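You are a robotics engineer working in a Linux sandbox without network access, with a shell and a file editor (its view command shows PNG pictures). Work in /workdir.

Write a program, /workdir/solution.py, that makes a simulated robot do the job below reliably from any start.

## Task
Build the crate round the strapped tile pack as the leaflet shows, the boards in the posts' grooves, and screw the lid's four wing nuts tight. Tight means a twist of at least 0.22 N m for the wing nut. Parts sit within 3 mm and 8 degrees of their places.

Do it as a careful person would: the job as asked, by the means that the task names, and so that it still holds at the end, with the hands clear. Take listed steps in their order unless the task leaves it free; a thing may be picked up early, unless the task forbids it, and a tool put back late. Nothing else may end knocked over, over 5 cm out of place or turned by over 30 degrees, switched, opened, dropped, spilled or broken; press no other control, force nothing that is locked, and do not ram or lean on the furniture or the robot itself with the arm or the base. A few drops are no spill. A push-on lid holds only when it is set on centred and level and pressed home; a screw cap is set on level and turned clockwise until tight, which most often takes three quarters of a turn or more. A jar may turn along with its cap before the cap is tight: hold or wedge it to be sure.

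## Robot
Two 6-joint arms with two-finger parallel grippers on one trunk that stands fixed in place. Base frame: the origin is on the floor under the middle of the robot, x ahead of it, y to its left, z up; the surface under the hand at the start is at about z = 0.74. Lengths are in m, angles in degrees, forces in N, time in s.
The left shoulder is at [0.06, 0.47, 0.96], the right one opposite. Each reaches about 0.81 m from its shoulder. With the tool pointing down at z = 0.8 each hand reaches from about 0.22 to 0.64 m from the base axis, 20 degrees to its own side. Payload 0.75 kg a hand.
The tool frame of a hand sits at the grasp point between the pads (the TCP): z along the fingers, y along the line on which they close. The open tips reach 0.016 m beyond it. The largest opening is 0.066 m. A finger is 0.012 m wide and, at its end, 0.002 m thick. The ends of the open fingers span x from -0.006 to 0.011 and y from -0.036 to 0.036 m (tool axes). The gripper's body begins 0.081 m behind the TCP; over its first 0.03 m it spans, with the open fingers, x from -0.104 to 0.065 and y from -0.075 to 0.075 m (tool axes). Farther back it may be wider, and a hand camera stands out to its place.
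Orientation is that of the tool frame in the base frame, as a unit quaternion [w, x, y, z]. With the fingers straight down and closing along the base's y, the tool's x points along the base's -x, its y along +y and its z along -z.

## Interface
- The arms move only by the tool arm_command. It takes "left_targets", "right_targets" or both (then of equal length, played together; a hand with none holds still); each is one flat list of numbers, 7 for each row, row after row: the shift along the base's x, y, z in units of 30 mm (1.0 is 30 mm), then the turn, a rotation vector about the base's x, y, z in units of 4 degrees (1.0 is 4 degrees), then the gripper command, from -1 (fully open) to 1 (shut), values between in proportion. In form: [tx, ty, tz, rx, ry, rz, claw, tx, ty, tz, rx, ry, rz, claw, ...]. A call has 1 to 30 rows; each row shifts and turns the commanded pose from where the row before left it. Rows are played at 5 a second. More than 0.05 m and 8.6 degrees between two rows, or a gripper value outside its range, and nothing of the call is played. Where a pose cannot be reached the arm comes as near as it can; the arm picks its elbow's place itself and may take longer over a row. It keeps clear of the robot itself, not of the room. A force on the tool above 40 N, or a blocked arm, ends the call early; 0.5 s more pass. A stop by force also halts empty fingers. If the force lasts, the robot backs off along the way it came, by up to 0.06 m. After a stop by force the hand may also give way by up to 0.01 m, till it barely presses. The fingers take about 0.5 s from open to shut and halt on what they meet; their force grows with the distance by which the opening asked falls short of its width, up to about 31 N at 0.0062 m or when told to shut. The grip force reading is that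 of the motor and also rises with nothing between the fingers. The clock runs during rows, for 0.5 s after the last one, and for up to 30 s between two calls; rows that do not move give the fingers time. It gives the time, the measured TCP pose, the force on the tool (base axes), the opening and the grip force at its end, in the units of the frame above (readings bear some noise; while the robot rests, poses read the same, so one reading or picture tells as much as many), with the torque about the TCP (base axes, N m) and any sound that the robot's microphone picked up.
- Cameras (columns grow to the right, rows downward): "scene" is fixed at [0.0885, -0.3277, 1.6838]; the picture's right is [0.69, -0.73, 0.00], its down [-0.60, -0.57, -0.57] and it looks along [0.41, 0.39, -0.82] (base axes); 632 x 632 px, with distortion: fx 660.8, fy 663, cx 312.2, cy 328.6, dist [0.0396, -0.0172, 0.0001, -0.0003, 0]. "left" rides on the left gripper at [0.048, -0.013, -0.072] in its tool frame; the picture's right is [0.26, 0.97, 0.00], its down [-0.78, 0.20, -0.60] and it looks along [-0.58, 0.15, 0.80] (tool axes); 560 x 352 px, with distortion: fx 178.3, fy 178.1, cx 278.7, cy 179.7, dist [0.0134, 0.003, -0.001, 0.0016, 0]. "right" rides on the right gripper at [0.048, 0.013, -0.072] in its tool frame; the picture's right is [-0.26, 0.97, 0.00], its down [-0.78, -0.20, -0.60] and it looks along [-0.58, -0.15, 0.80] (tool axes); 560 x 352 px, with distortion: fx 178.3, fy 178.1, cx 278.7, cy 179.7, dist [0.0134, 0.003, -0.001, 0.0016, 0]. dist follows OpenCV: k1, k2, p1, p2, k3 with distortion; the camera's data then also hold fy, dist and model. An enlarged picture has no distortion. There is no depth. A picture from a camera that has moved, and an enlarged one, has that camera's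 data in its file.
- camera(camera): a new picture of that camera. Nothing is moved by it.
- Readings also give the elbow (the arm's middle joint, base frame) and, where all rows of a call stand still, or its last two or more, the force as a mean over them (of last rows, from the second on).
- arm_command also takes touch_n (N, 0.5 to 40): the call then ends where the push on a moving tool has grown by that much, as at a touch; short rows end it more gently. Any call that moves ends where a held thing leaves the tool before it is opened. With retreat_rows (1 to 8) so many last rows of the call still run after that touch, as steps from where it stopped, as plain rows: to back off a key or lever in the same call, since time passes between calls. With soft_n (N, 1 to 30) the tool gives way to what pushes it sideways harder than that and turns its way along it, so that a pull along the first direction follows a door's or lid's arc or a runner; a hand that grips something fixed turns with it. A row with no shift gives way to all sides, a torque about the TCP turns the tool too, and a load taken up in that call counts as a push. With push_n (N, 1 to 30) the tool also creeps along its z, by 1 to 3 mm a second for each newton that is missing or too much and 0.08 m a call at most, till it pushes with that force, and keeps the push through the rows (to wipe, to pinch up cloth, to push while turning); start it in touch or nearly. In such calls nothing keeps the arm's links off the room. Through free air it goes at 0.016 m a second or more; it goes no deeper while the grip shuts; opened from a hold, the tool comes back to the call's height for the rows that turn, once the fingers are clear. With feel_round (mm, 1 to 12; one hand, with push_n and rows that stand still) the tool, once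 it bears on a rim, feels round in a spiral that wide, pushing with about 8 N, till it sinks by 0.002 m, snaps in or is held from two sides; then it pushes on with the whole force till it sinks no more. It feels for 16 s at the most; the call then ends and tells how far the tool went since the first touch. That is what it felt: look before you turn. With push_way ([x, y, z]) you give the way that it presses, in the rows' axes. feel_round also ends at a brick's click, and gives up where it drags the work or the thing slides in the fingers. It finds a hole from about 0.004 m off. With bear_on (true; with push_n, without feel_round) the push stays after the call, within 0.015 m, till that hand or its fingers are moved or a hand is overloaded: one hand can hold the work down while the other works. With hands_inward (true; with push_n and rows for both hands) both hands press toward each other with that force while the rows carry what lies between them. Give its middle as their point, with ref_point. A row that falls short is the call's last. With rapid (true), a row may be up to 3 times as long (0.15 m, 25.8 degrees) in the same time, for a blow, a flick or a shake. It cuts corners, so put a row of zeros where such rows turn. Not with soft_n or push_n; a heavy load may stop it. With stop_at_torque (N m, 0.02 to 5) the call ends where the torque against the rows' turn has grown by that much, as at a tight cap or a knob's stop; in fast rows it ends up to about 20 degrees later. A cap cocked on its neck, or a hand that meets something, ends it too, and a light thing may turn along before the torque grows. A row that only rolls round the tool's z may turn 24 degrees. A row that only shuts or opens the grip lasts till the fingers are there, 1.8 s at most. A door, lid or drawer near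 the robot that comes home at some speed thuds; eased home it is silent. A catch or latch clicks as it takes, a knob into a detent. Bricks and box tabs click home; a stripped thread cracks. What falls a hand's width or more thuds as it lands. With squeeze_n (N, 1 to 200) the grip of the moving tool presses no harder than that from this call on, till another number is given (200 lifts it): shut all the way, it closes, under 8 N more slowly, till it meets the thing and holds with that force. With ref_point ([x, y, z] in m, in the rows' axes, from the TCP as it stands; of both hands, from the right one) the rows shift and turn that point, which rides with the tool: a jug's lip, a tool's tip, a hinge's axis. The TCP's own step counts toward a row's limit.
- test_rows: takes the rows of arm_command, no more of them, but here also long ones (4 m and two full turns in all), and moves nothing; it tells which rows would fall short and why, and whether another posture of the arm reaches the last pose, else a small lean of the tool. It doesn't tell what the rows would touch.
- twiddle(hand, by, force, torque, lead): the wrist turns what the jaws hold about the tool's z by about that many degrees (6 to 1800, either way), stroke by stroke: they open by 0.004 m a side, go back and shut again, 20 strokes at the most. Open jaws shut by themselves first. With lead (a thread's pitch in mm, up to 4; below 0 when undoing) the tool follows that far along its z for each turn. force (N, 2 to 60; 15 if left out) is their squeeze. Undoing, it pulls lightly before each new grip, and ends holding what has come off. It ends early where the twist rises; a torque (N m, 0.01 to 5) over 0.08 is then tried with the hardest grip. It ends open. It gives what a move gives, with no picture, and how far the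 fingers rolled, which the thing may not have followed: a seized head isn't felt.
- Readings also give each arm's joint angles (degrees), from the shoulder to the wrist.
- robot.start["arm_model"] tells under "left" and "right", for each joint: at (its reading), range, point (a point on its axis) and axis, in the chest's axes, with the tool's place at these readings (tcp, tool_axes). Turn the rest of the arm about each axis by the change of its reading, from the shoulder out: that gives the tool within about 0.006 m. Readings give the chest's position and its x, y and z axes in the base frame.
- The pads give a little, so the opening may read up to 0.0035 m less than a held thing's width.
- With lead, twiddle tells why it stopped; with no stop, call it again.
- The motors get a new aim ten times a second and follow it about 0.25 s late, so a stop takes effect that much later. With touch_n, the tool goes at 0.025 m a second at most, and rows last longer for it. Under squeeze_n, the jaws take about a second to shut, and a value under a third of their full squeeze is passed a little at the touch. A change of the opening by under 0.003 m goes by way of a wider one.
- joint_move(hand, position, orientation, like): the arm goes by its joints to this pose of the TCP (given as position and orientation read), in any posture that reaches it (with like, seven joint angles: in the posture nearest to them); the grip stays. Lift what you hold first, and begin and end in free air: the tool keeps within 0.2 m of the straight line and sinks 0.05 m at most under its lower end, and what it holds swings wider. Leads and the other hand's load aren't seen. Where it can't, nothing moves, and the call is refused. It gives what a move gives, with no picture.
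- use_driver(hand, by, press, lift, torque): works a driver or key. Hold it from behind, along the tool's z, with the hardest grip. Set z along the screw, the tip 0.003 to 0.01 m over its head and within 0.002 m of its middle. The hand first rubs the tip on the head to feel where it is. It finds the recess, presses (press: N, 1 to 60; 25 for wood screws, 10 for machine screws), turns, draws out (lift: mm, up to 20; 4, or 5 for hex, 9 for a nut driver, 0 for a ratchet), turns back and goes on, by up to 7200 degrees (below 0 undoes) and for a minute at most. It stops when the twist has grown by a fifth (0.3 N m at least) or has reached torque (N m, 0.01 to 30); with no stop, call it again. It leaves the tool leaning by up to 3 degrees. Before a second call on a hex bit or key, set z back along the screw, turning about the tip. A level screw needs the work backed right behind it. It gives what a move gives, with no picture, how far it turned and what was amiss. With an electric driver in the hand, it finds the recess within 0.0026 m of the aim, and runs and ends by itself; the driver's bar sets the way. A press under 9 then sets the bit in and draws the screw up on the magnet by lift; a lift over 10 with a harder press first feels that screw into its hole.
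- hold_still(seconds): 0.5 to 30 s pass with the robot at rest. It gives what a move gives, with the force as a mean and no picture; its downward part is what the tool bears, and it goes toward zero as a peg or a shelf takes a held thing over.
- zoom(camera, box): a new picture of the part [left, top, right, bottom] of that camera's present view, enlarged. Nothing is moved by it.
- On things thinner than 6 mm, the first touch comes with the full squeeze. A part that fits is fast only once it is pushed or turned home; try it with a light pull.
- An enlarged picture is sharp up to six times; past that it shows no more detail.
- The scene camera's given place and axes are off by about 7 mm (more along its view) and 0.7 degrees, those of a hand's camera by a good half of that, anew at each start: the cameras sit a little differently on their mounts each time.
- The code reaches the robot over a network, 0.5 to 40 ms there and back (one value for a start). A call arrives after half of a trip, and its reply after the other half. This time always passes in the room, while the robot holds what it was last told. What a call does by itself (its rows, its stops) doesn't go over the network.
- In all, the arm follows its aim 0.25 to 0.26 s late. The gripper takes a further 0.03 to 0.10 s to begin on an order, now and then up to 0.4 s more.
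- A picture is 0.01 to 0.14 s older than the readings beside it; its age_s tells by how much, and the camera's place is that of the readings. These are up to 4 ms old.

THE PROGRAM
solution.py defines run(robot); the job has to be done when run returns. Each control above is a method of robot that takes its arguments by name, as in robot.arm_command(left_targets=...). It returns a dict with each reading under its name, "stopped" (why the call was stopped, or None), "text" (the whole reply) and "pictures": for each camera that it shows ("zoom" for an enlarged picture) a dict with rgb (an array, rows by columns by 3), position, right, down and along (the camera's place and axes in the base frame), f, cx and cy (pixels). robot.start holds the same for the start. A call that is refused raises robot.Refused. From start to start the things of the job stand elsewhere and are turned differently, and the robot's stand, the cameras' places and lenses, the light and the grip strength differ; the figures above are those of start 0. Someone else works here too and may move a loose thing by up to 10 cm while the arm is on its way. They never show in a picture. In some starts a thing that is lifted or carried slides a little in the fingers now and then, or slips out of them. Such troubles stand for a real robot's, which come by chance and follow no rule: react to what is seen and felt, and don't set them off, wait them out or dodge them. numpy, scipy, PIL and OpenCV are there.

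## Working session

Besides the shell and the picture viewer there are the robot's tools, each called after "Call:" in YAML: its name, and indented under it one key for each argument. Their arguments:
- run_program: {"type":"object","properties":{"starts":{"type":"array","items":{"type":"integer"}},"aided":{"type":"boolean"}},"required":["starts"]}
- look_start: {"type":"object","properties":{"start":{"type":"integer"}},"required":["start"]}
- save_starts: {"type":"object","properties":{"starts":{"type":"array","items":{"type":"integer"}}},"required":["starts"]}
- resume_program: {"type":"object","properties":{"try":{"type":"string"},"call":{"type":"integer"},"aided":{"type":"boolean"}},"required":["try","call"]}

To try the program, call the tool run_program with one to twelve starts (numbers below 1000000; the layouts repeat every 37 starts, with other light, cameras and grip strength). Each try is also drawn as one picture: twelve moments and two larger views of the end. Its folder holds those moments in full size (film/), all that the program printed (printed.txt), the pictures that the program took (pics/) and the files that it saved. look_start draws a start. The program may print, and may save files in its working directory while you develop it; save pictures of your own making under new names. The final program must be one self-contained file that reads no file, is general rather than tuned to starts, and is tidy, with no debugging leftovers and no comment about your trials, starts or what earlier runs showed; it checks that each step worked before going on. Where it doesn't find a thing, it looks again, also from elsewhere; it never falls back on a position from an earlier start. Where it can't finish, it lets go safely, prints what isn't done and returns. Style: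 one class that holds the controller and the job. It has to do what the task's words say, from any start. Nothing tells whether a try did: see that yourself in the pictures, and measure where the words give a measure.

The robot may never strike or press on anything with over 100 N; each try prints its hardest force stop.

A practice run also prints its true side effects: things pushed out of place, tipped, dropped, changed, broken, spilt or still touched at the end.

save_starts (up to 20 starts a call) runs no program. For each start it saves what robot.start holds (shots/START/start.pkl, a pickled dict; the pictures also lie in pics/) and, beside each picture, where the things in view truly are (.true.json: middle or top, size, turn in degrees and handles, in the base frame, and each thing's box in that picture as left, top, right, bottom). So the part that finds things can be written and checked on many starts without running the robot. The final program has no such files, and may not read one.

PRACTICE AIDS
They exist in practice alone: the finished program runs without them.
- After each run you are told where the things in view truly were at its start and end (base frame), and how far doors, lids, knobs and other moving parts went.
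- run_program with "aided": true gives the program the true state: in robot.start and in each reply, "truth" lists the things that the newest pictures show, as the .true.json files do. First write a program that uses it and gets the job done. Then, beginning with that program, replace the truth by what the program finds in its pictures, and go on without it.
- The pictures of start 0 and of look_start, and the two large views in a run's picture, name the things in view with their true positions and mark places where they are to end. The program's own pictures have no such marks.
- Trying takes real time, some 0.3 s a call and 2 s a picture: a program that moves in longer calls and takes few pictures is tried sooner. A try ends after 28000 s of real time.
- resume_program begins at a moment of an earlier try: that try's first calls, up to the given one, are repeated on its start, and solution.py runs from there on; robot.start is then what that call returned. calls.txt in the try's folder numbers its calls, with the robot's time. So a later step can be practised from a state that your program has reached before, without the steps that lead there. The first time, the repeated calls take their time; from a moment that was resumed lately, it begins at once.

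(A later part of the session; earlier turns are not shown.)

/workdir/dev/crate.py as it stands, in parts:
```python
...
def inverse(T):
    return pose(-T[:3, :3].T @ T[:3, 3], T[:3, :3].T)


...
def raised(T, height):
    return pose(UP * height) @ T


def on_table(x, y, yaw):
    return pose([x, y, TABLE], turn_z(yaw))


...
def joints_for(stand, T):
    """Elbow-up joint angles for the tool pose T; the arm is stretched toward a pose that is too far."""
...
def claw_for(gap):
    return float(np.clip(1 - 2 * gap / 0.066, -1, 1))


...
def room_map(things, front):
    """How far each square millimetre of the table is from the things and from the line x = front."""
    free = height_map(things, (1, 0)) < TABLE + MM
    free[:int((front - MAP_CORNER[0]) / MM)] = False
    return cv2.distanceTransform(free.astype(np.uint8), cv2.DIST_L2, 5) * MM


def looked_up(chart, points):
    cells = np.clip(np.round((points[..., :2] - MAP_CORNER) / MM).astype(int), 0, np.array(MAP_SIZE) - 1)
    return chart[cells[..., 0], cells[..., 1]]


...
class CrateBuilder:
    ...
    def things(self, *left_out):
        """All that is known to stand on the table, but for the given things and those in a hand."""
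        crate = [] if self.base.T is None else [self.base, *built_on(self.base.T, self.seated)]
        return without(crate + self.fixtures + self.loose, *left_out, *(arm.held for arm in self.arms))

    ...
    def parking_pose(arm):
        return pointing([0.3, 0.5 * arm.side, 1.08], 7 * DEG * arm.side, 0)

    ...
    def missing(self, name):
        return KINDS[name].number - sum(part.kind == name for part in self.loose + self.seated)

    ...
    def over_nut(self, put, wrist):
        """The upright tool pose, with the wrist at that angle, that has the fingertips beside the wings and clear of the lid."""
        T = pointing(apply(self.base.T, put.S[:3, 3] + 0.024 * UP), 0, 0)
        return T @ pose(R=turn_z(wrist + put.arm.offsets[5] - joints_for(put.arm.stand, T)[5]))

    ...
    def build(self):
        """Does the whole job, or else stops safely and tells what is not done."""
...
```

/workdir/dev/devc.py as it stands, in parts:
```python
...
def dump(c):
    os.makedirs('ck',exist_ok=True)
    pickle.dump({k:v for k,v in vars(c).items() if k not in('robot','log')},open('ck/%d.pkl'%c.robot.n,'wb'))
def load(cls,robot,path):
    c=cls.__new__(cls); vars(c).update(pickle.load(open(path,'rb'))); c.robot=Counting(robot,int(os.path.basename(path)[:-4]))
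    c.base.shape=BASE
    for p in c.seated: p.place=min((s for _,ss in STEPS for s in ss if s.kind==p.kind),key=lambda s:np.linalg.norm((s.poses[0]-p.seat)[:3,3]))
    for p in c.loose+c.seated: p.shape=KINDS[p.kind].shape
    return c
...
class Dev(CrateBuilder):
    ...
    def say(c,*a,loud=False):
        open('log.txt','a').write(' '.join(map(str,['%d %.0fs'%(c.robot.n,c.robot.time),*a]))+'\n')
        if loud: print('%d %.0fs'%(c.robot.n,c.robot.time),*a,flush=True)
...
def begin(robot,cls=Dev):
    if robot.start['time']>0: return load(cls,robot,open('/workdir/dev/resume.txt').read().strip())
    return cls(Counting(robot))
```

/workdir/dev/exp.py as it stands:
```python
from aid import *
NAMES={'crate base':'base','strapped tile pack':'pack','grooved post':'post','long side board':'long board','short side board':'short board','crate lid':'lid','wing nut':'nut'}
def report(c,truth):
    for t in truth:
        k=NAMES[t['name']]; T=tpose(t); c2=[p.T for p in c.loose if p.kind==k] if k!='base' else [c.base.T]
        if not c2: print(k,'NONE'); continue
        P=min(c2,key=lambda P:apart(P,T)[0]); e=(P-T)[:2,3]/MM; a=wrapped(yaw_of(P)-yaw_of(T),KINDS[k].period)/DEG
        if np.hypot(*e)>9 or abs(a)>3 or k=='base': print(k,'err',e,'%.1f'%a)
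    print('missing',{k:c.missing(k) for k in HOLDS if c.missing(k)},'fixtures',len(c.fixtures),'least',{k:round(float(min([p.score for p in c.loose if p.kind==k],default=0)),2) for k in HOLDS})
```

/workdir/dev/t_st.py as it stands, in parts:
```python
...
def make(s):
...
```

View /workdir/dev/a.png

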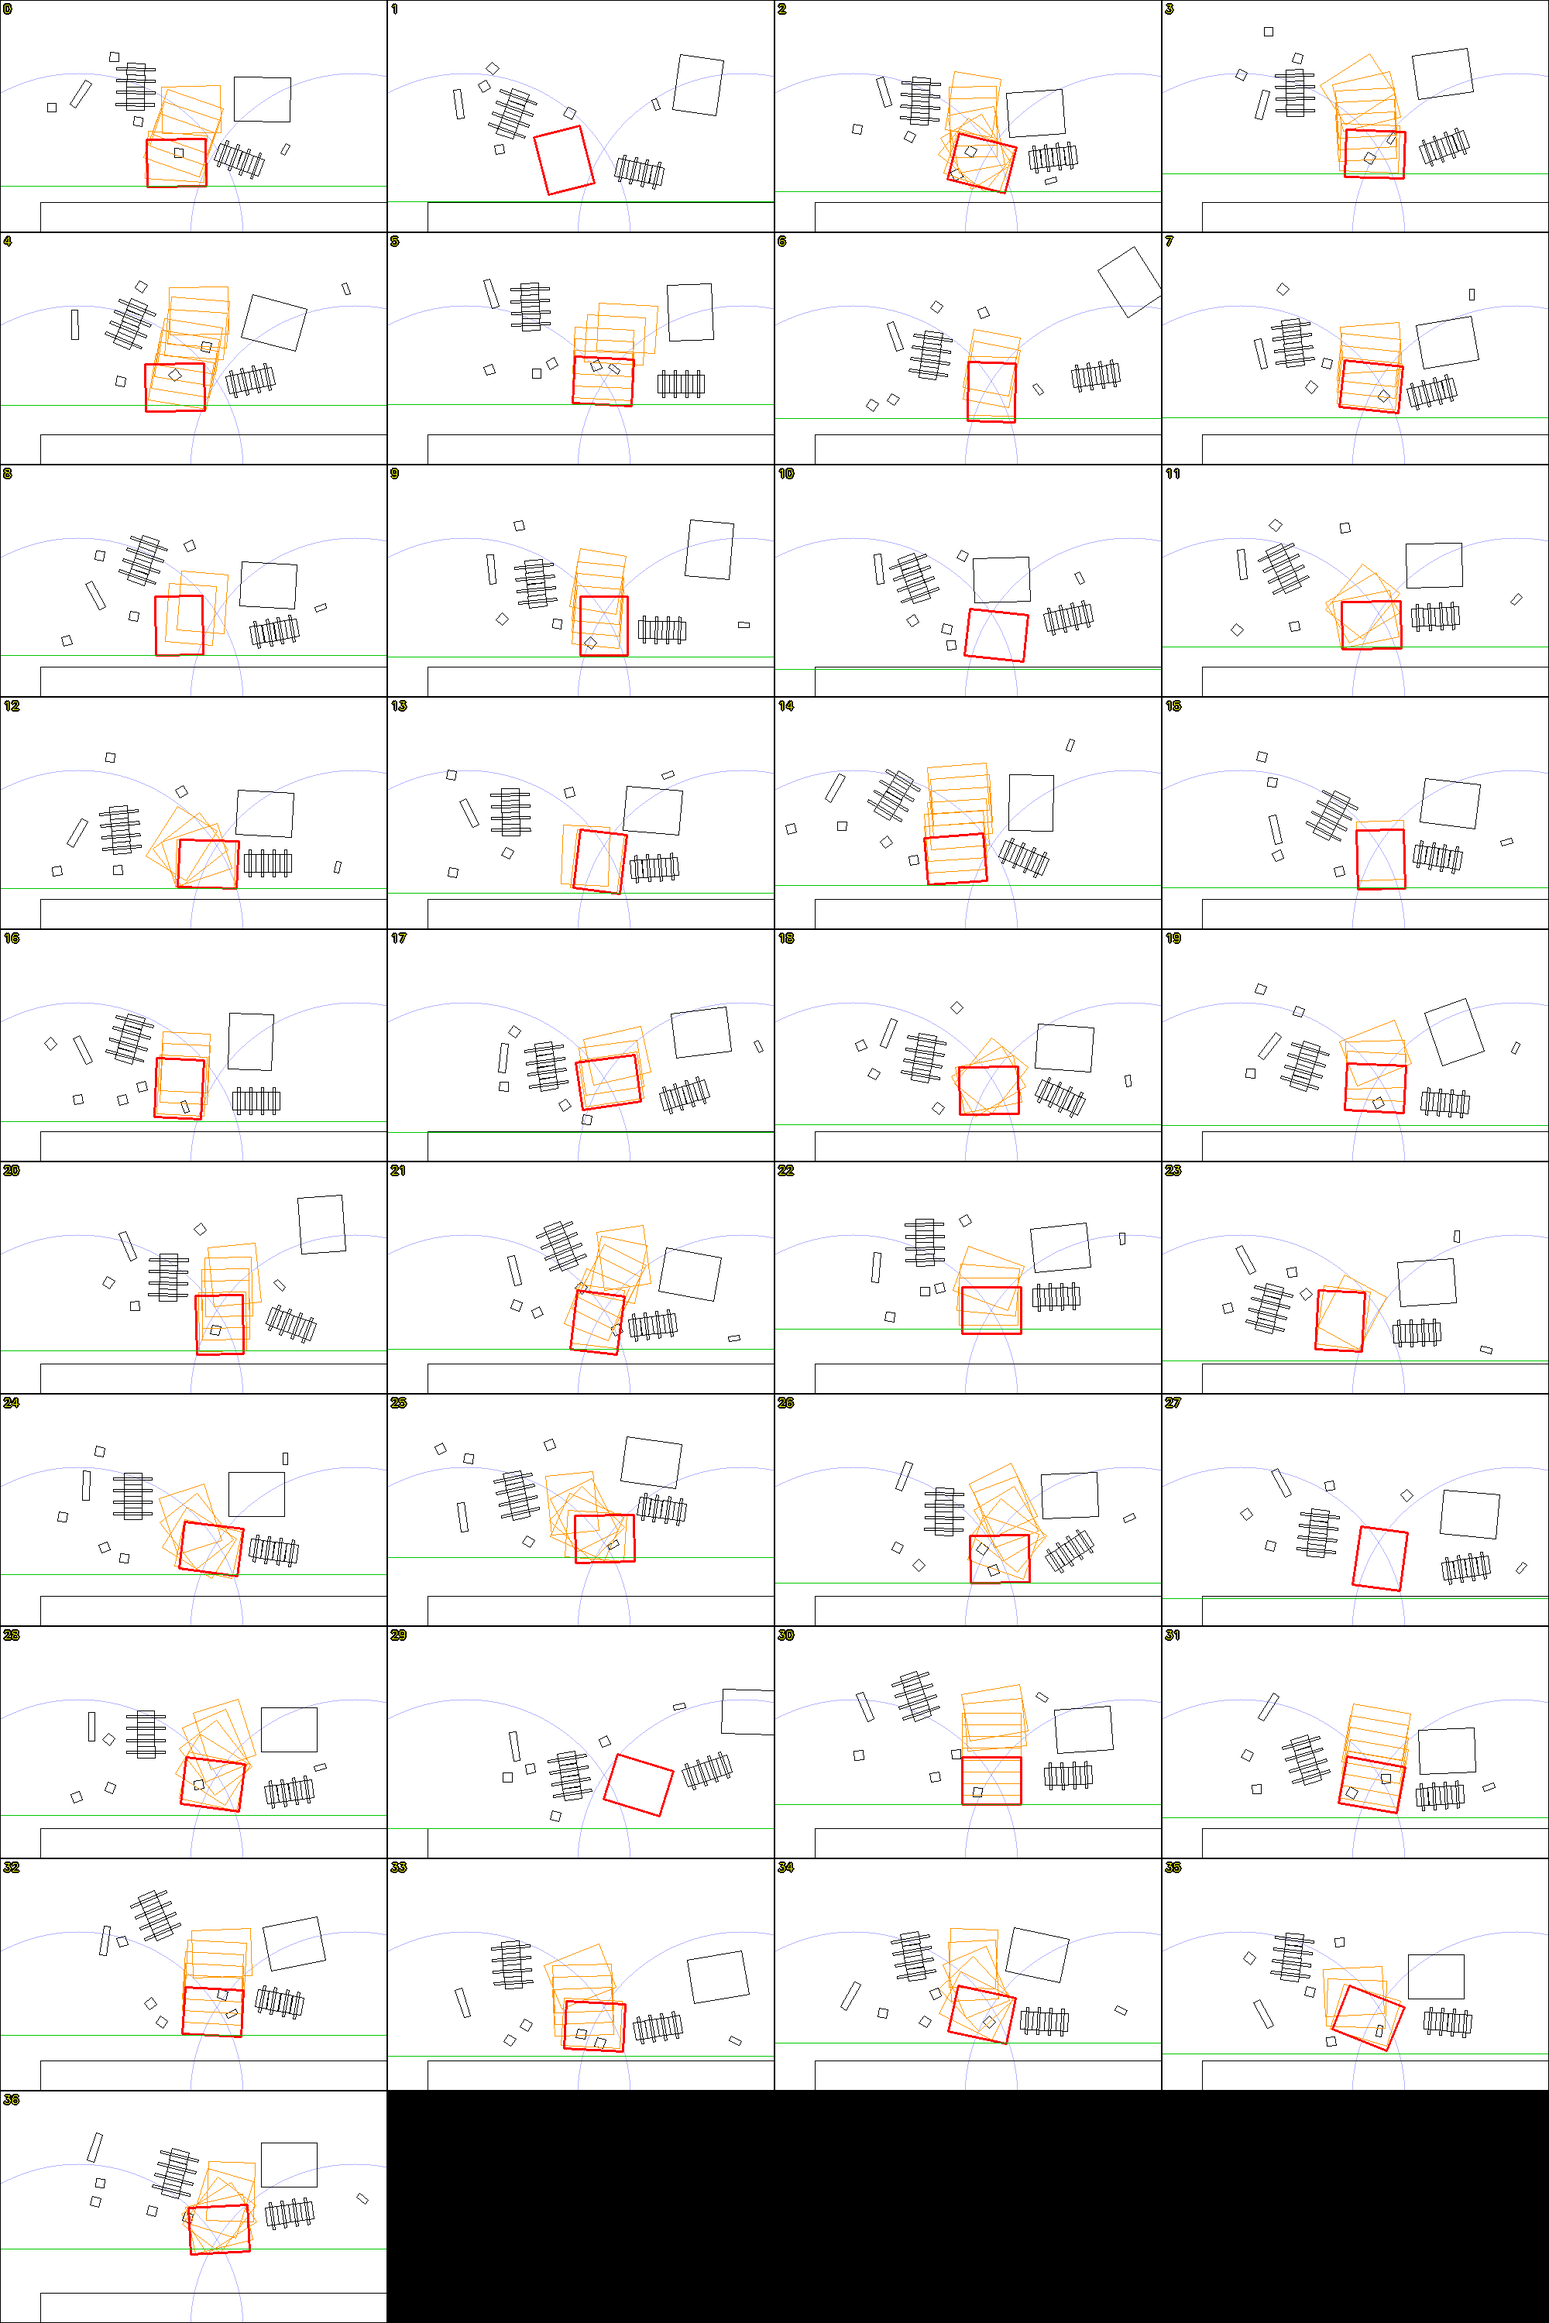

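```bash
cd /workdir; cat > dev/short.py <<'E'
import sys; sys.path.insert(0,'/workdir/dev')
from devc import *
def run(robot):
    c=begin(robot); t=time.process_time(); c.keep=True
    if len(STEPS)==6: del STEPS[2:4]
    try: c.build()
    finally:
        dump(c); c.say('seated',len(c.seated),'cpu %.0f'%(time.process_time()-t),loud=True)
E
sed -i "s/for p in c.seated: p.place=min/for p in c.seated: p.place=p.place and min/" dev/devc.py
cat > dev/dry.py <<'E'
from t_st import *
class Dry(Dev):
    pics=False
    def trace(c,tag,*a):
        if tag=='plan':
            p=a[0]; T=c.base.T@p.put.S@p.put.hold.G; e=p.put.seat.mouth-p.put.S[2,3]+p.put.seat.hover
            q=joints_for(p.put.arm.stand,raised(T,e))[2]/DEG; qt=joints_for(p.take.arm.stand,raised(p.part.T@p.take.hold.G,0.045))[2]/DEG
            c.out.append('%s%s%d%s'%(p.part.kind[:2],p.put.arm.hand[0].upper(),p.put.hold.tilt,('(q%.0f)'%q if q<42 else '')+('(t%.0f)'%qt if qt<42 else '')+('(as)' if p.take.hold.square else '')))
        elif tag=='relay':
            p=a[0]; qt=joints_for(p.take.arm.stand,raised(p.part.T@p.take.hold.G,0.045))[2]/DEG; qs=joints_for(p.take.arm.stand,raised(p.T@(p.take.hold.square or p.take.hold).G,0.045))[2]/DEG
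            c.out.append('r:%s%s%d%s'%(p.part.kind[:2],p.take.arm.hand[0].upper(),p.take.hold.tilt,('(t%.0f)'%qt if qt<42 else '')+('(s%.0f)'%qs if qs<42 else '')+('(as)' if p.take.hold.square else '')))
        elif tag=='trouble':
            import traceback; c.out.append('TROUBLE[%s %s]'%(a[0],[f.name for f in traceback.extract_tb(a[0].__traceback__)][2:]))
    def follow(c,*ps,**k):
        for a,p in ps:
            if len(p)>2: c.minq=min(c.minq,min(q[2] for q in p)/DEG)
            a.read=p[-1]-a.offsets; a.gap=(1-a.claw)*0.033 if a.claw<1 else a.gap
    def renew_aim(c,arm): arm.aim_known=True
    def come_over(c,arm,goal,*a,**k): arm.read=joints_for(arm.stand,goal)
    def set_gap(c,arm,gap,**k): arm.claw=claw_for(gap); arm.gap=gap
    def roll(c,arm,angle,*a,**k): arm.read[5]+=angle
    def refit(c,arm,part): pass
    def check_grip(c,arm): pass
    def grasp(c,arm,part,hold):
        arm.read=joints_for(arm.stand,part.T@hold.G); arm.gap=hold.width; arm.claw=1; return inverse((hold.square or hold).G)
    def enter(c,put):
        goal=c.base.T@put.S; put.arm.read=joints_for(put.arm.stand,raised(goal,put.seat.mouth-put.S[2,3]-0.003)@put.hold.G); return goal
    def errors_at_mouth(c,put): return Record(inside=True),None
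    def sits(c,*a): return True
    def run_down(c,put): put.arm.read=joints_for(put.arm.stand,c.over_nut(put,0))
    def prepare(c):
        for a in c.arms: a.read=joints_for(a.stand,c.parking_pose(a))
    def survey(c): pass
    def find_front(c): pass
def one(s):
    c=make(s); c.__class__=Dry; c.out=[]; c.minq=99; rng=np.random.default_rng(s+int(os.environ.get('SEED',0)))
    while c.missing('nut'):
        T=on_table(rng.uniform(c.front+0.04,0.66),rng.uniform(-0.52,-0.02),rng.uniform(0,6))
        if looked_up(room_map(c.things(),c.front),T[:3,3])>0.05: c.loose.append(Record(kind='nut',shape=KINDS['nut'].shape,T=T))
    t=time.time(); c.build(); return '%d n%d minq %.0f %.0fs '%(s,len(c.seated),c.minq,time.time()-t)+' '.join(c.out)
if __name__=='__main__':
    import multiprocessing as mp
    with mp.Pool(2) as p:
        for o in p.imap(one,map(int,sys.argv[1:])): print(o,flush=True)
E
cd dev; OMP_NUM_THREADS=1 python3 dry.py 0 1 2 3 4 5
```

```text
0 n18 minq 42 21s r:poL0 paL0 poL0 poL0 poL0 poL20 shL10 shL20 loL0 loL0 r:shR0 shL0 shL-10 loL0 loL30(t42) liR-30 r:nuR0 nuL0 r:nuR0 nuL0 r:nuR0 nuL0 r:nuR0 nuL0
1 n18 minq 39 14s paL0 poL0 poL0 poL0 poL10 shL10 r:shR0 shL0 loL0 loL0 r:shR0 shL0 r:shR0 shL0 loL0 loL0 liR50(q39) r:nuR0 nuL0 r:nuR0 nuL0 r:nuR0 nuL0 r:nuR0 nuL0
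2 n10 minq 36 10s r:poL0 r:poL0 r:shR0 r:shR0 r:nuR0 paL10 poL0 poL0 poL0 poL30 shR0 r:shR10(s34) shL10 loL0 loL0 shR0 TROUBLE[there is no way to bring the next part into reach ['fill_seat', 'within_grasp', 'relay']] TROUBLE[there is no way to bring the next part into reach ['fill_seat', 'within_grasp', 'relay']] TROUBLE[there is no way to bring the next part into reach ['fill_seat', 'within_grasp', 'relay']] TROUBLE[there is no way to bring the next part into reach ['fill_seat', 'within_grasp', 'relay']] TROUBLE[there is no way to bring the next part into reach ['fill_seat', 'within_grasp', 'relay']]
3 n16 minq 37 34s r:nuR0 r:poL0 paL20 poL0 poL0 poL30 r:poL50 poR10 shR0 r:shR10(s36) shL20 loL0 loL-10 shR0 shR-50(q40) loL0 loL10 liR10(as) nuR0 nuR0 TROUBLE[there is no way to bring the next part into reach ['fill_seat', 'within_grasp', 'relay']] TROUBLE[there is no way to bring the next part into reach ['fill_seat', 'within_grasp', 'relay']] TROUBLE[there is no way to bring the next part into reach ['fill_seat', 'within_grasp', 'relay']] TROUBLE[there is no way to bring the next part into reach ['fill_seat', 'within_grasp', 'relay']] TROUBLE[there is no way to bring the next part into reach ['fill_seat', 'within_grasp', 'relay']]
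4 n14 minq 42 48s r:poL0 r:poL20 paL0 poL0 poL0 poL10 poL30 r:shR0 shL0 r:shR0 shL0 loL0 loL0 r:shR0 shL0 r:shR0 shL0 loL0 loL0(as) liR40 r:nuR0 r:nuR0 r:nuR0 TROUBLE[the nut is out of reach ['fill_seat', 'within_grasp']] r:nuR0 r:nuR0 r:nuR0 TROUBLE[the nut is out of reach ['fill_seat', 'within_grasp']] r:nuR0 r:nuR0 r:nuR0 TROUBLE[the nut is out of reach ['fill_seat', 'within_grasp']] r:nuR0 r:nuR0 r:nuR0 TROUBLE[the nut is out of reach ['fill_seat', 'within_grasp']] r:nuR0 r:nuR0 r:nuR0 TROUBLE[the nut is out of reach ['fill_seat', 'within_grasp']]
5 n16 minq 26 43s r:poL0 r:nuR0 paL30 poL0 poL0 poL20 r:poL10(s38) poR40 shR0 shR40(q33) loL0 loL-20 shR0 shR50(q40) loL30(t41) loL10(as) liR10 nuR0 nuR0 TROUBLE[there is no way to bring the next part into reach ['fill_seat', 'within_grasp', 'relay']] TROUBLE[there is no way to bring the next part into reach ['fill_seat', 'within_grasp', 'relay']] TROUBLE[there is no way to bring the next part into reach ['fill_seat', 'within_grasp', 'relay']] TROUBLE[there is no way to bring the next part into reach ['fill_seat', 'within_grasp', 'relay']] TROUBLE[there is no way to bring the next part into reach ['fill_seat', 'within_grasp', 'relay']]
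Not done: the upper boards, the lid, the wing nuts, because there is no way to bring the next part into reach.
Not done: the wing nuts, because the nut is out of reach.
Not done: the wing nuts, because there is no way to bring the next part into reach.
Not done: the wing nuts, because there is no way to bring the next part into reach.
```

```bash
cd /workdir; wc -l src/*.py; cat src/a_geometry.py src/b_shapes.py
```

```text
   176 src/a_geometry.py
   161 src/b_shapes.py
   331 src/c_vision.py
   176 src/d_room.py
   240 src/e_control.py
   200 src/f_look.py
   334 src/g_handle.py
   240 src/h_job.py
  1858 total
"""Builds the tile crate with two soft arms, guided by the hand cameras."""
import contextlib
import functools
import itertools
from types import SimpleNamespace as Record

import cv2
import numpy as np
from scipy.sparse import coo_matrix, csgraph

MM = 0.001
DEG = np.pi / 180
UP = np.array([0.0, 0.0, 1.0])
TABLE = 0.74
HANDS = ("left", "right")
WORK_AREA = np.array([[0.15, -0.7], [0.88, 0.78]])

SHOULDER = {"left": np.array([0.06, 0.47, 0.96]), "right": np.array([0.06, -0.47, 0.96])}
JOINT_SIGNS = {"left": np.array([-1, 1, 1, -1, 1, -1]), "right": np.ones(6)}
UPPER_ARM, FOREARM, HAND_LENGTH, ARM_BEND = 0.30585, 0.3, 0.1997, np.arctan2(0.05955, 0.3)
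JOINT_LOW = np.array([-150, -95, 28, -120, 15, -166]) * DEG
JOINT_HIGH = np.array([150, 66, 165, 120, 120, 166]) * DEG
BENT = 42 * DEG


# ---------------------------------------------------------------- poses and arm kinematics

def rotation(vector):
    return cv2.Rodrigues(np.asarray(vector, float))[0]


def rotation_vector(R):
    """Rotation vector of R, exact also for very small turns."""
    v = np.array([R[2, 1] - R[1, 2], R[0, 2] - R[2, 0], R[1, 0] - R[0, 1]]) / 2
    return v if np.linalg.norm(v) < 1e-3 and np.trace(R) > 0 else cv2.Rodrigues(R)[0].ravel()


def turn_y(a):
    c, s = np.cos(a), np.sin(a)
    return np.array([[c, 0, s], [0, 1, 0], [-s, 0, c]])


def turn_z(a):
    c, s = np.cos(a), np.sin(a)
    return np.array([[c, -s, 0], [s, c, 0], [0, 0, 1]])


def pose(place=(0, 0, 0), R=None):
    T = np.eye(4)
    T[:3, 3] = place
    if R is not None:
        T[:3, :3] = R
    return T


def inverse(T):
    return pose(-T[:3, :3].T @ T[:3, 3], T[:3, :3].T)


def apply(T, points):
    return np.asarray(points) @ T[:3, :3].T + T[:3, 3]


def raised(T, height):
    return pose(UP * height) @ T


def on_table(x, y, yaw):
    return pose([x, y, TABLE], turn_z(yaw))


def yaw_of(T):
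    return np.arctan2(T[1, 0], T[0, 0])


def levelled(T, foot=0.0):
    """The pose set upright, that high above the table."""
    return raised(on_table(*T[:2, 3], yaw_of(T)), foot)


def wrapped(angle, period=2 * np.pi):
    return (angle + period / 2) % period - period / 2


def unit(v):
    return v / np.linalg.norm(v)


def small_pose(x):
    return pose(x[:3], rotation(x[3:]))


def pose_change(T):
    return np.r_[T[:3, 3], rotation_vector(T[:3, :3])]


def between(A, B, share):
    turn = rotation_vector(B[:3, :3] @ A[:3, :3].T)
    return pose(A[:3, 3] + (B[:3, 3] - A[:3, 3]) * share, rotation(turn * share) @ A[:3, :3])


def apart(A, B):
    """Distance and angle between two poses."""
    x = pose_change(inverse(A) @ B)
    return np.linalg.norm(x[:3]), np.linalg.norm(x[3:])


def pointing(place, heading, tilt):
    """Tool pose whose fingers point down, leaning by tilt toward the heading."""
    return pose(place, turn_z(heading) @ turn_y(np.pi - tilt))


def arm_chain(stand, q):
    """Tool pose, elbow, wrist and the six joint axes of the arm whose shoulder has the pose stand."""
    waist = stand[:3, :3] @ turn_z(q[0])
    elbow = stand[:3, 3] + (waist @ turn_y(q[1] + ARM_BEND))[:, 2] * UPPER_ARM
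    forearm = waist @ turn_y(q[1] + q[2])
    wrist = elbow + forearm[:, 2] * FOREARM
    rolled = forearm @ turn_z(q[3])
    R = rolled @ turn_y(q[4]) @ turn_z(q[5])
    axes = np.array([waist[:, 2], waist[:, 1], waist[:, 1], forearm[:, 2], rolled[:, 1], R[:, 2]])
    return pose(wrist + R[:, 2] * HAND_LENGTH, R), elbow, wrist, axes


def tool_at(stand, q):
    return arm_chain(stand, q)[0]


def joints_for(stand, T):
    """Elbow-up joint angles for the tool pose T; the arm is stretched toward a pose that is too far."""
    T = inverse(stand) @ T
    wrist = T[:3, 3] - HAND_LENGTH * T[:3, 2]
    d = min(max(np.linalg.norm(wrist), 0.02), UPPER_ARM + FOREARM - 1e-6)
    lean = np.arctan2(np.hypot(wrist[0], wrist[1]), wrist[2])
    waist = np.arctan2(wrist[1], wrist[0])
    shoulder = lean - np.arccos((UPPER_ARM ** 2 + d * d - FOREARM ** 2) / (2 * UPPER_ARM * d)) - ARM_BEND
    pitch = lean + np.arccos((FOREARM ** 2 + d * d - UPPER_ARM ** 2) / (2 * FOREARM * d))
    M = (turn_z(waist) @ turn_y(pitch)).T @ T[:3, :3]
    return np.array([waist, shoulder, pitch - shoulder, np.arctan2(M[1, 2], M[0, 2]),
                     np.arctan2(np.hypot(M[0, 2], M[1, 2]), M[2, 2]), np.arctan2(M[2, 1], -M[2, 0])])


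def within_reach(q):
    return bool(((q > JOINT_LOW) & (q < JOINT_HIGH)).all())


def sag_and_play(q):
    """How far each joint hangs behind its aim by weight, and how far friction lets it stop to either side of that."""
    T, elbow, wrist, _ = arm_chain(pose(), q)
    at_elbow, at_wrist, at_tool = np.array([elbow, wrist, T[:3, 3]]) @ turn_z(q[0])[:, 0]
    sag = [0, -2.5 * at_wrist - 0.6 * (at_tool - at_wrist), -1.3 * (at_wrist - at_elbow) - 0.5 * (at_tool - at_wrist), 0, 0, 0]
    return np.array(sag) * DEG, np.array([0.14, 0.6 + abs(at_wrist), 0.4, 0.14, 0.28, 0.13]) * DEG


def reading_pose(reply, hand):
    w, *v = reply[hand + "_orientation"]
    return pose(reply[hand + "_position"], rotation(unit(np.array(v)) * 2 * np.arctan2(np.linalg.norm(v), w)))


def reading_joints(reply, hand):
    """Joint angles that agree best with both the angles and the tool pose of a reply."""
    q = np.delete(reply[hand + "_joint angles"], 2) * DEG * JOINT_SIGNS[hand]
    (T, elbow, wrist, axes), read = arm_chain(pose(SHOULDER[hand]), q), reading_pose(reply, hand)
    levers = T[:3, 3] - np.array([SHOULDER[hand]] * 2 + [elbow] + [wrist] * 3)
    slopes = np.vstack([10 * np.cross(axes, levers).T, axes.T, np.eye(6)])
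    errors = np.r_[10 * (read - T)[:3, 3], rotation_vector(read[:3, :3] @ T[:3, :3].T), np.zeros(6)]
    return q + np.linalg.lstsq(slopes, errors, rcond=None)[0]


def claw_for(gap):
    return float(np.clip(1 - 2 * gap / 0.066, -1, 1))


def picture_pose(picture):
    u, _, vt = np.linalg.svd(np.array([picture["right"], picture["down"], picture["along"]]).T)
    return pose(picture["position"], u @ vt)


# ---------------------------------------------------------------- shapes of the parts (given in mm)

def rectangle(x0, x1, y0, y1):
    return [(x0, y0), (x1, y0), (x1, y1), (x0, y1)]


def prism(corners, z0, z1):
    """Edges of an upright prism."""
    sides = list(zip(corners, corners[1:] + corners[:1]))
    return [(*a, z, *b, z) for a, b in sides for z in (z0, z1)] + [(*a, z0, *a, z1) for a in corners]


def circle(x, y, z, radius, count=16):
    """A level circle as short tangents."""
    angles = np.arange(count) * 2 * np.pi / count
    return [(x + radius * c + 0.1 * s, y + radius * s - 0.1 * c, z, x + radius * c - 0.1 * s, y + radius * s + 0.1 * c, z)
            for c, s in zip(np.cos(angles), np.sin(angles))]


def solid(x0, x1, y0, y1, z0, z1):
    return min(x0, x1), min(y0, y1), min(z0, z1), max(x0, x1), max(y0, y1), max(z0, z1)


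def box_corners(low, high):
    return np.array(list(itertools.product(*zip(low, high))))


def measured(points, tangents, solids, rods):
    low, high = solids[:, :3].min(0), solids[:, 3:].max(0)
    return Record(points=points, tangents=tangents, solids=solids, rods=rods, low=low, high=high,
                  centre=(low + high) / 2, radius=np.linalg.norm(high - low) / 2, corners=box_corners(low, high))


def make_shape(edges, solids, spacing, rods=()):
    """Points along the edges with their directions, the solid boxes, and upright cylinders (x, y, z0, z1, r)."""
    edges = np.array(edges, float) * MM
    span = edges[:, 3:] - edges[:, :3]
    length = np.linalg.norm(span, axis=1)
    counts = np.maximum(1, np.round(length / (spacing * MM))).astype(int)
    index = np.repeat(np.arange(len(edges)), counts)
    share = np.concatenate([(np.arange(n) + 0.5) / n for n in counts])
    return measured(edges[index, :3] + span[index] * share[:, None], (span / length[:, None])[index],
                    np.array(solids, float) * MM, np.array(rods, float).reshape(-1, 5) * MM)


def joined(things):
    """One shape from things that stand square to each other; the first one gives the rods."""
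    boxes = [apply(thing.T, thing.shape.solids.reshape(-1, 2, 3)) for thing in things]
    return measured(np.vstack([apply(thing.T, thing.shape.points) for thing in things]),
                    np.vstack([thing.shape.tangents @ thing.T[:3, :3].T for thing in things]),
                    np.vstack([np.c_[box.min(1), box.max(1)] for box in boxes]), things[0].shape.rods)


def base_shape():
    edges = (prism(rectangle(-100, 100, -80, 80), 16.5, 27.9) + prism(rectangle(-58.5, 58.5, -21, 21), 28, 43.8)
             + prism(rectangle(-50.7, 50.7, -13.1, 13.1), 28, 43.8))
    solids, rods = [solid(-100, 100, -80, 80, 16.5, 27.9)], []
    for a in (-1, 1):
        edges += prism(rectangle(a * 59.6, a * 92.3, -79.8, 79.8), 0, 16.5)
        solids += [solid(a * 59.6, a * 92.3, -79.8, 79.8, 0, 16.5), solid(-58.5, 58.5, a * 13.1, a * 21, 27, 43.8),
                   solid(a * 50.7, a * 58.5, -21, 21, 27, 43.8)]
        for b in (-1, 1):
            x, y = 75 * a, 55 * b
            bracket = [(-8, 15.7), (15.7, 15.7), (15.7, -8), (18.4, -8), (18.4, 18.4), (-8, 18.4)]
            edges += prism([(x + a * u, y + b * v) for u, v in bracket], 28, 35.5) + circle(x, y, 151, 3, 8)
            solids += [solid(x - 2.6, x + 2.6, y - 2.6, y + 2.6, 28, 150.9),
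                       solid(x - 8 * a, x + 18.4 * a, y + 15.7 * b, y + 18.4 * b, 27, 35.5),
                       solid(x + 15.7 * a, x + 18.4 * a, y - 8 * b, y + 18.4 * b, 27, 35.5)]
            rods.append((x, y, 28, 149, 3.7))
    return make_shape(edges, solids, 3, rods)


def post_shape():
    """The grooves are in the +x and +y faces."""
    corners = [(-15, -15), (15, -15), (15, -4.6), (8, -4.6), (8, 4.6), (15, 4.6),
               (15, 15), (4.6, 15), (4.6, 8), (-4.6, 8), (-4.6, 15), (-15, 15)]
    edges = prism(corners, 0, 104) + circle(0, 0, 104, 4.5) + circle(0, 0, 0, 4.5)
    return make_shape(edges, [solid(-15, 8, -15, 8, 0, 104), solid(-15, 15, -15, -4.6, 0, 104),
                              solid(-15, -4.6, -15, 15, 0, 104), solid(4.6, 15, 4.6, 15, 0, 104)], 2.5)


def notches_shape():
    """The edges on a post's top that tell its four sides apart."""
    ends = [(15, -4.6, 8, -4.6), (8, -4.6, 8, 4.6), (8, 4.6, 15, 4.6), (-15, -4.6, -15, 4.6)]
    edges = [edge for x0, y0, x1, y1 in ends for edge in ((x0, y0, 104, x1, y1, 104), (y0, x0, 104, y1, x1, 104))]
    return make_shape(edges, [solid(-15, 15, -15, 15, 102, 104)], 1)


def board_shape(length, chamfer=1.2):
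    low, high = np.array([-length / 2, -4, 0]), np.array([length / 2, 4, 52])
    edges, solids = [], []
    for inset in chamfer * (1 - np.eye(3)):
        corners = box_corners(low + inset, high - inset)
        edges += [(*a, *b) for a, b in itertools.combinations(corners, 2) if (a != b).sum() == 1 and inset[a != b] > 0]
        solids.append((*corners[0], *corners[-1]))
    return make_shape(edges, solids, 2.5)


def rack_shape():
    """The stretch of a rack that holds one board."""
    solids = [solid(-30, 30, -20, 20, 0, 8), solid(-30, 30, -10.6, -4.6, 0, 22), solid(-30, 30, 4.6, 10.6, 0, 22)]
    return make_shape(prism(rectangle(-30, 30, -20, 20), 0, 8), solids, 4)


def pack_shape():
    edges = prism(rectangle(-49.3, 49.3, -11.7, 11.7), 0, 99.7)
    for x in (-30, -22, 22, 30):
        edges += [(x, -12, 100, x, 12, 100), (x, -12, 0, x, -12, 100), (x, 12, 0, x, 12, 100)]
    return make_shape(edges, [solid(-49.3, 49.3, -11.7, 11.7, 0, 99.7)], 3)


def lid_shape():
    edges = prism(rectangle(-94.8, 94.8, -74.8, 74.8), 0.2, 7.9) + prism(rectangle(-34.5, 34.5, -10.8, 10.8), 8, 31.7)
    for x, y in itertools.product((-75, 75), (-55, 55)):
        edges += circle(x, y, 8, 4.9)
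    return make_shape(edges, [solid(-94.8, 94.8, -74.8, 74.8, 0.2, 7.9), solid(-34.5, 34.5, -10.8, 10.8, 7, 31.7)], 3)


def nut_shape():
    """The wings stand out along x."""
    edges, solids = circle(0, 0, 8.5, 4.25, 20) + circle(0, 0, 8.5, 8.9, 28), [solid(-6.3, 6.3, -6.3, 6.3, 0, 8.4)]
    wing = [(6.3, 8.5), (12.5, 19.7), (17, 19.7), (19, 16), (19, 10)]
    for a in (-1, 1):
        edges += [(a * x0, y, z0, a * x1, y, z1) for (x0, z0), (x1, z1) in zip(wing, wing[1:]) for y in (-2.1, 2.1)]
        edges += [(a * 19, -2.1, 16, a * 19, 2.1, 16)]
        solids += [solid(a * 6.4, a * 12.5, -2.1, 2.1, 3, 9.5), solid(a * 12.5, a * 17, -2.1, 2.1, 7, 19.7),
                   solid(a * 10, a * 19, -2.1, 2.1, 9, 15), solid(-3, 3, 0, a * 8.3, 0, 8.4)]
    return make_shape(edges, solids, 1.2)


def leaflet_shape():
    def on_face(y, up):
        return up * 0.52, y, up * 0.854

    edges = [(*on_face(-y, up), *on_face(y, up)) for y, up in ((211, 1), (203, 96), (203, 184), (203, 271), (211, 301))]
    edges += [(*on_face(y, 0), *on_face(y, 301)) for y in (-211, 211)]
    return make_shape(edges, [solid(up * 0.52 + 2, 313 - up * 0.52, -210, 210, 0, up * 0.854) for up in range(10, 299, 16)], 8)


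def plate_shape():
    """The robot's own plate, which carries the arms, in the base frame."""
    return make_shape([(180, -600, 835, 180, 600, 835)], [solid(0, 181, -600, 600, 760, 836)], 100)


@functools.lru_cache(maxsize=None)
def gripper_shape(opening):
    """The gripper in the tool's axes, with the fingers that many mm apart."""
    profile = [(16, -3, 8, 2), (8, -6, 9, 6), (0, -9, 10, 10), (-10, -14, 12.5, 15), (-20, -19, 15, 20),
               (-30, -24, 18, 25), (-42, -31, 27, 28), (-56, -31, 27, 28), (-73, -25, 19, 28)]
    levels = np.r_[np.arange(16, -32, -4), -37, -44, -56, -73]
    x0, x1, thick = (np.interp(-levels, [-row[0] for row in profile], [row[k] for row in profile]) for k in (1, 2, 3))
    solids = [solid(x0[k], x1[k], side * opening / 2, side * (opening / 2 + thick[k]), levels[k], levels[k - 1])
              for k in range(1, len(levels)) for side in (-1, 1)]
    edges = [edge for box in solids for edge in prism(rectangle(box[0], box[3], box[1], box[4]), box[2], box[5])[1:8:2]]
    body = [solid(-26, 18, -75, 75, -100, -73), solid(15, 66, -25, 25, -95, -73), solid(-43, 20, -32, 32, -230, -100),
            solid(-116, -40, -28, 28, -140, -97)]
    for x0, y0, z0, x1, y1, z1 in body:
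        edges += prism(rectangle(x0, x1, y0, y1), z0, z1) + [(x, y0, z1, x, y1, z1) for x in np.arange(x0 + 11, x1, 11)]
    return make_shape(edges, solids + body, 7)
```

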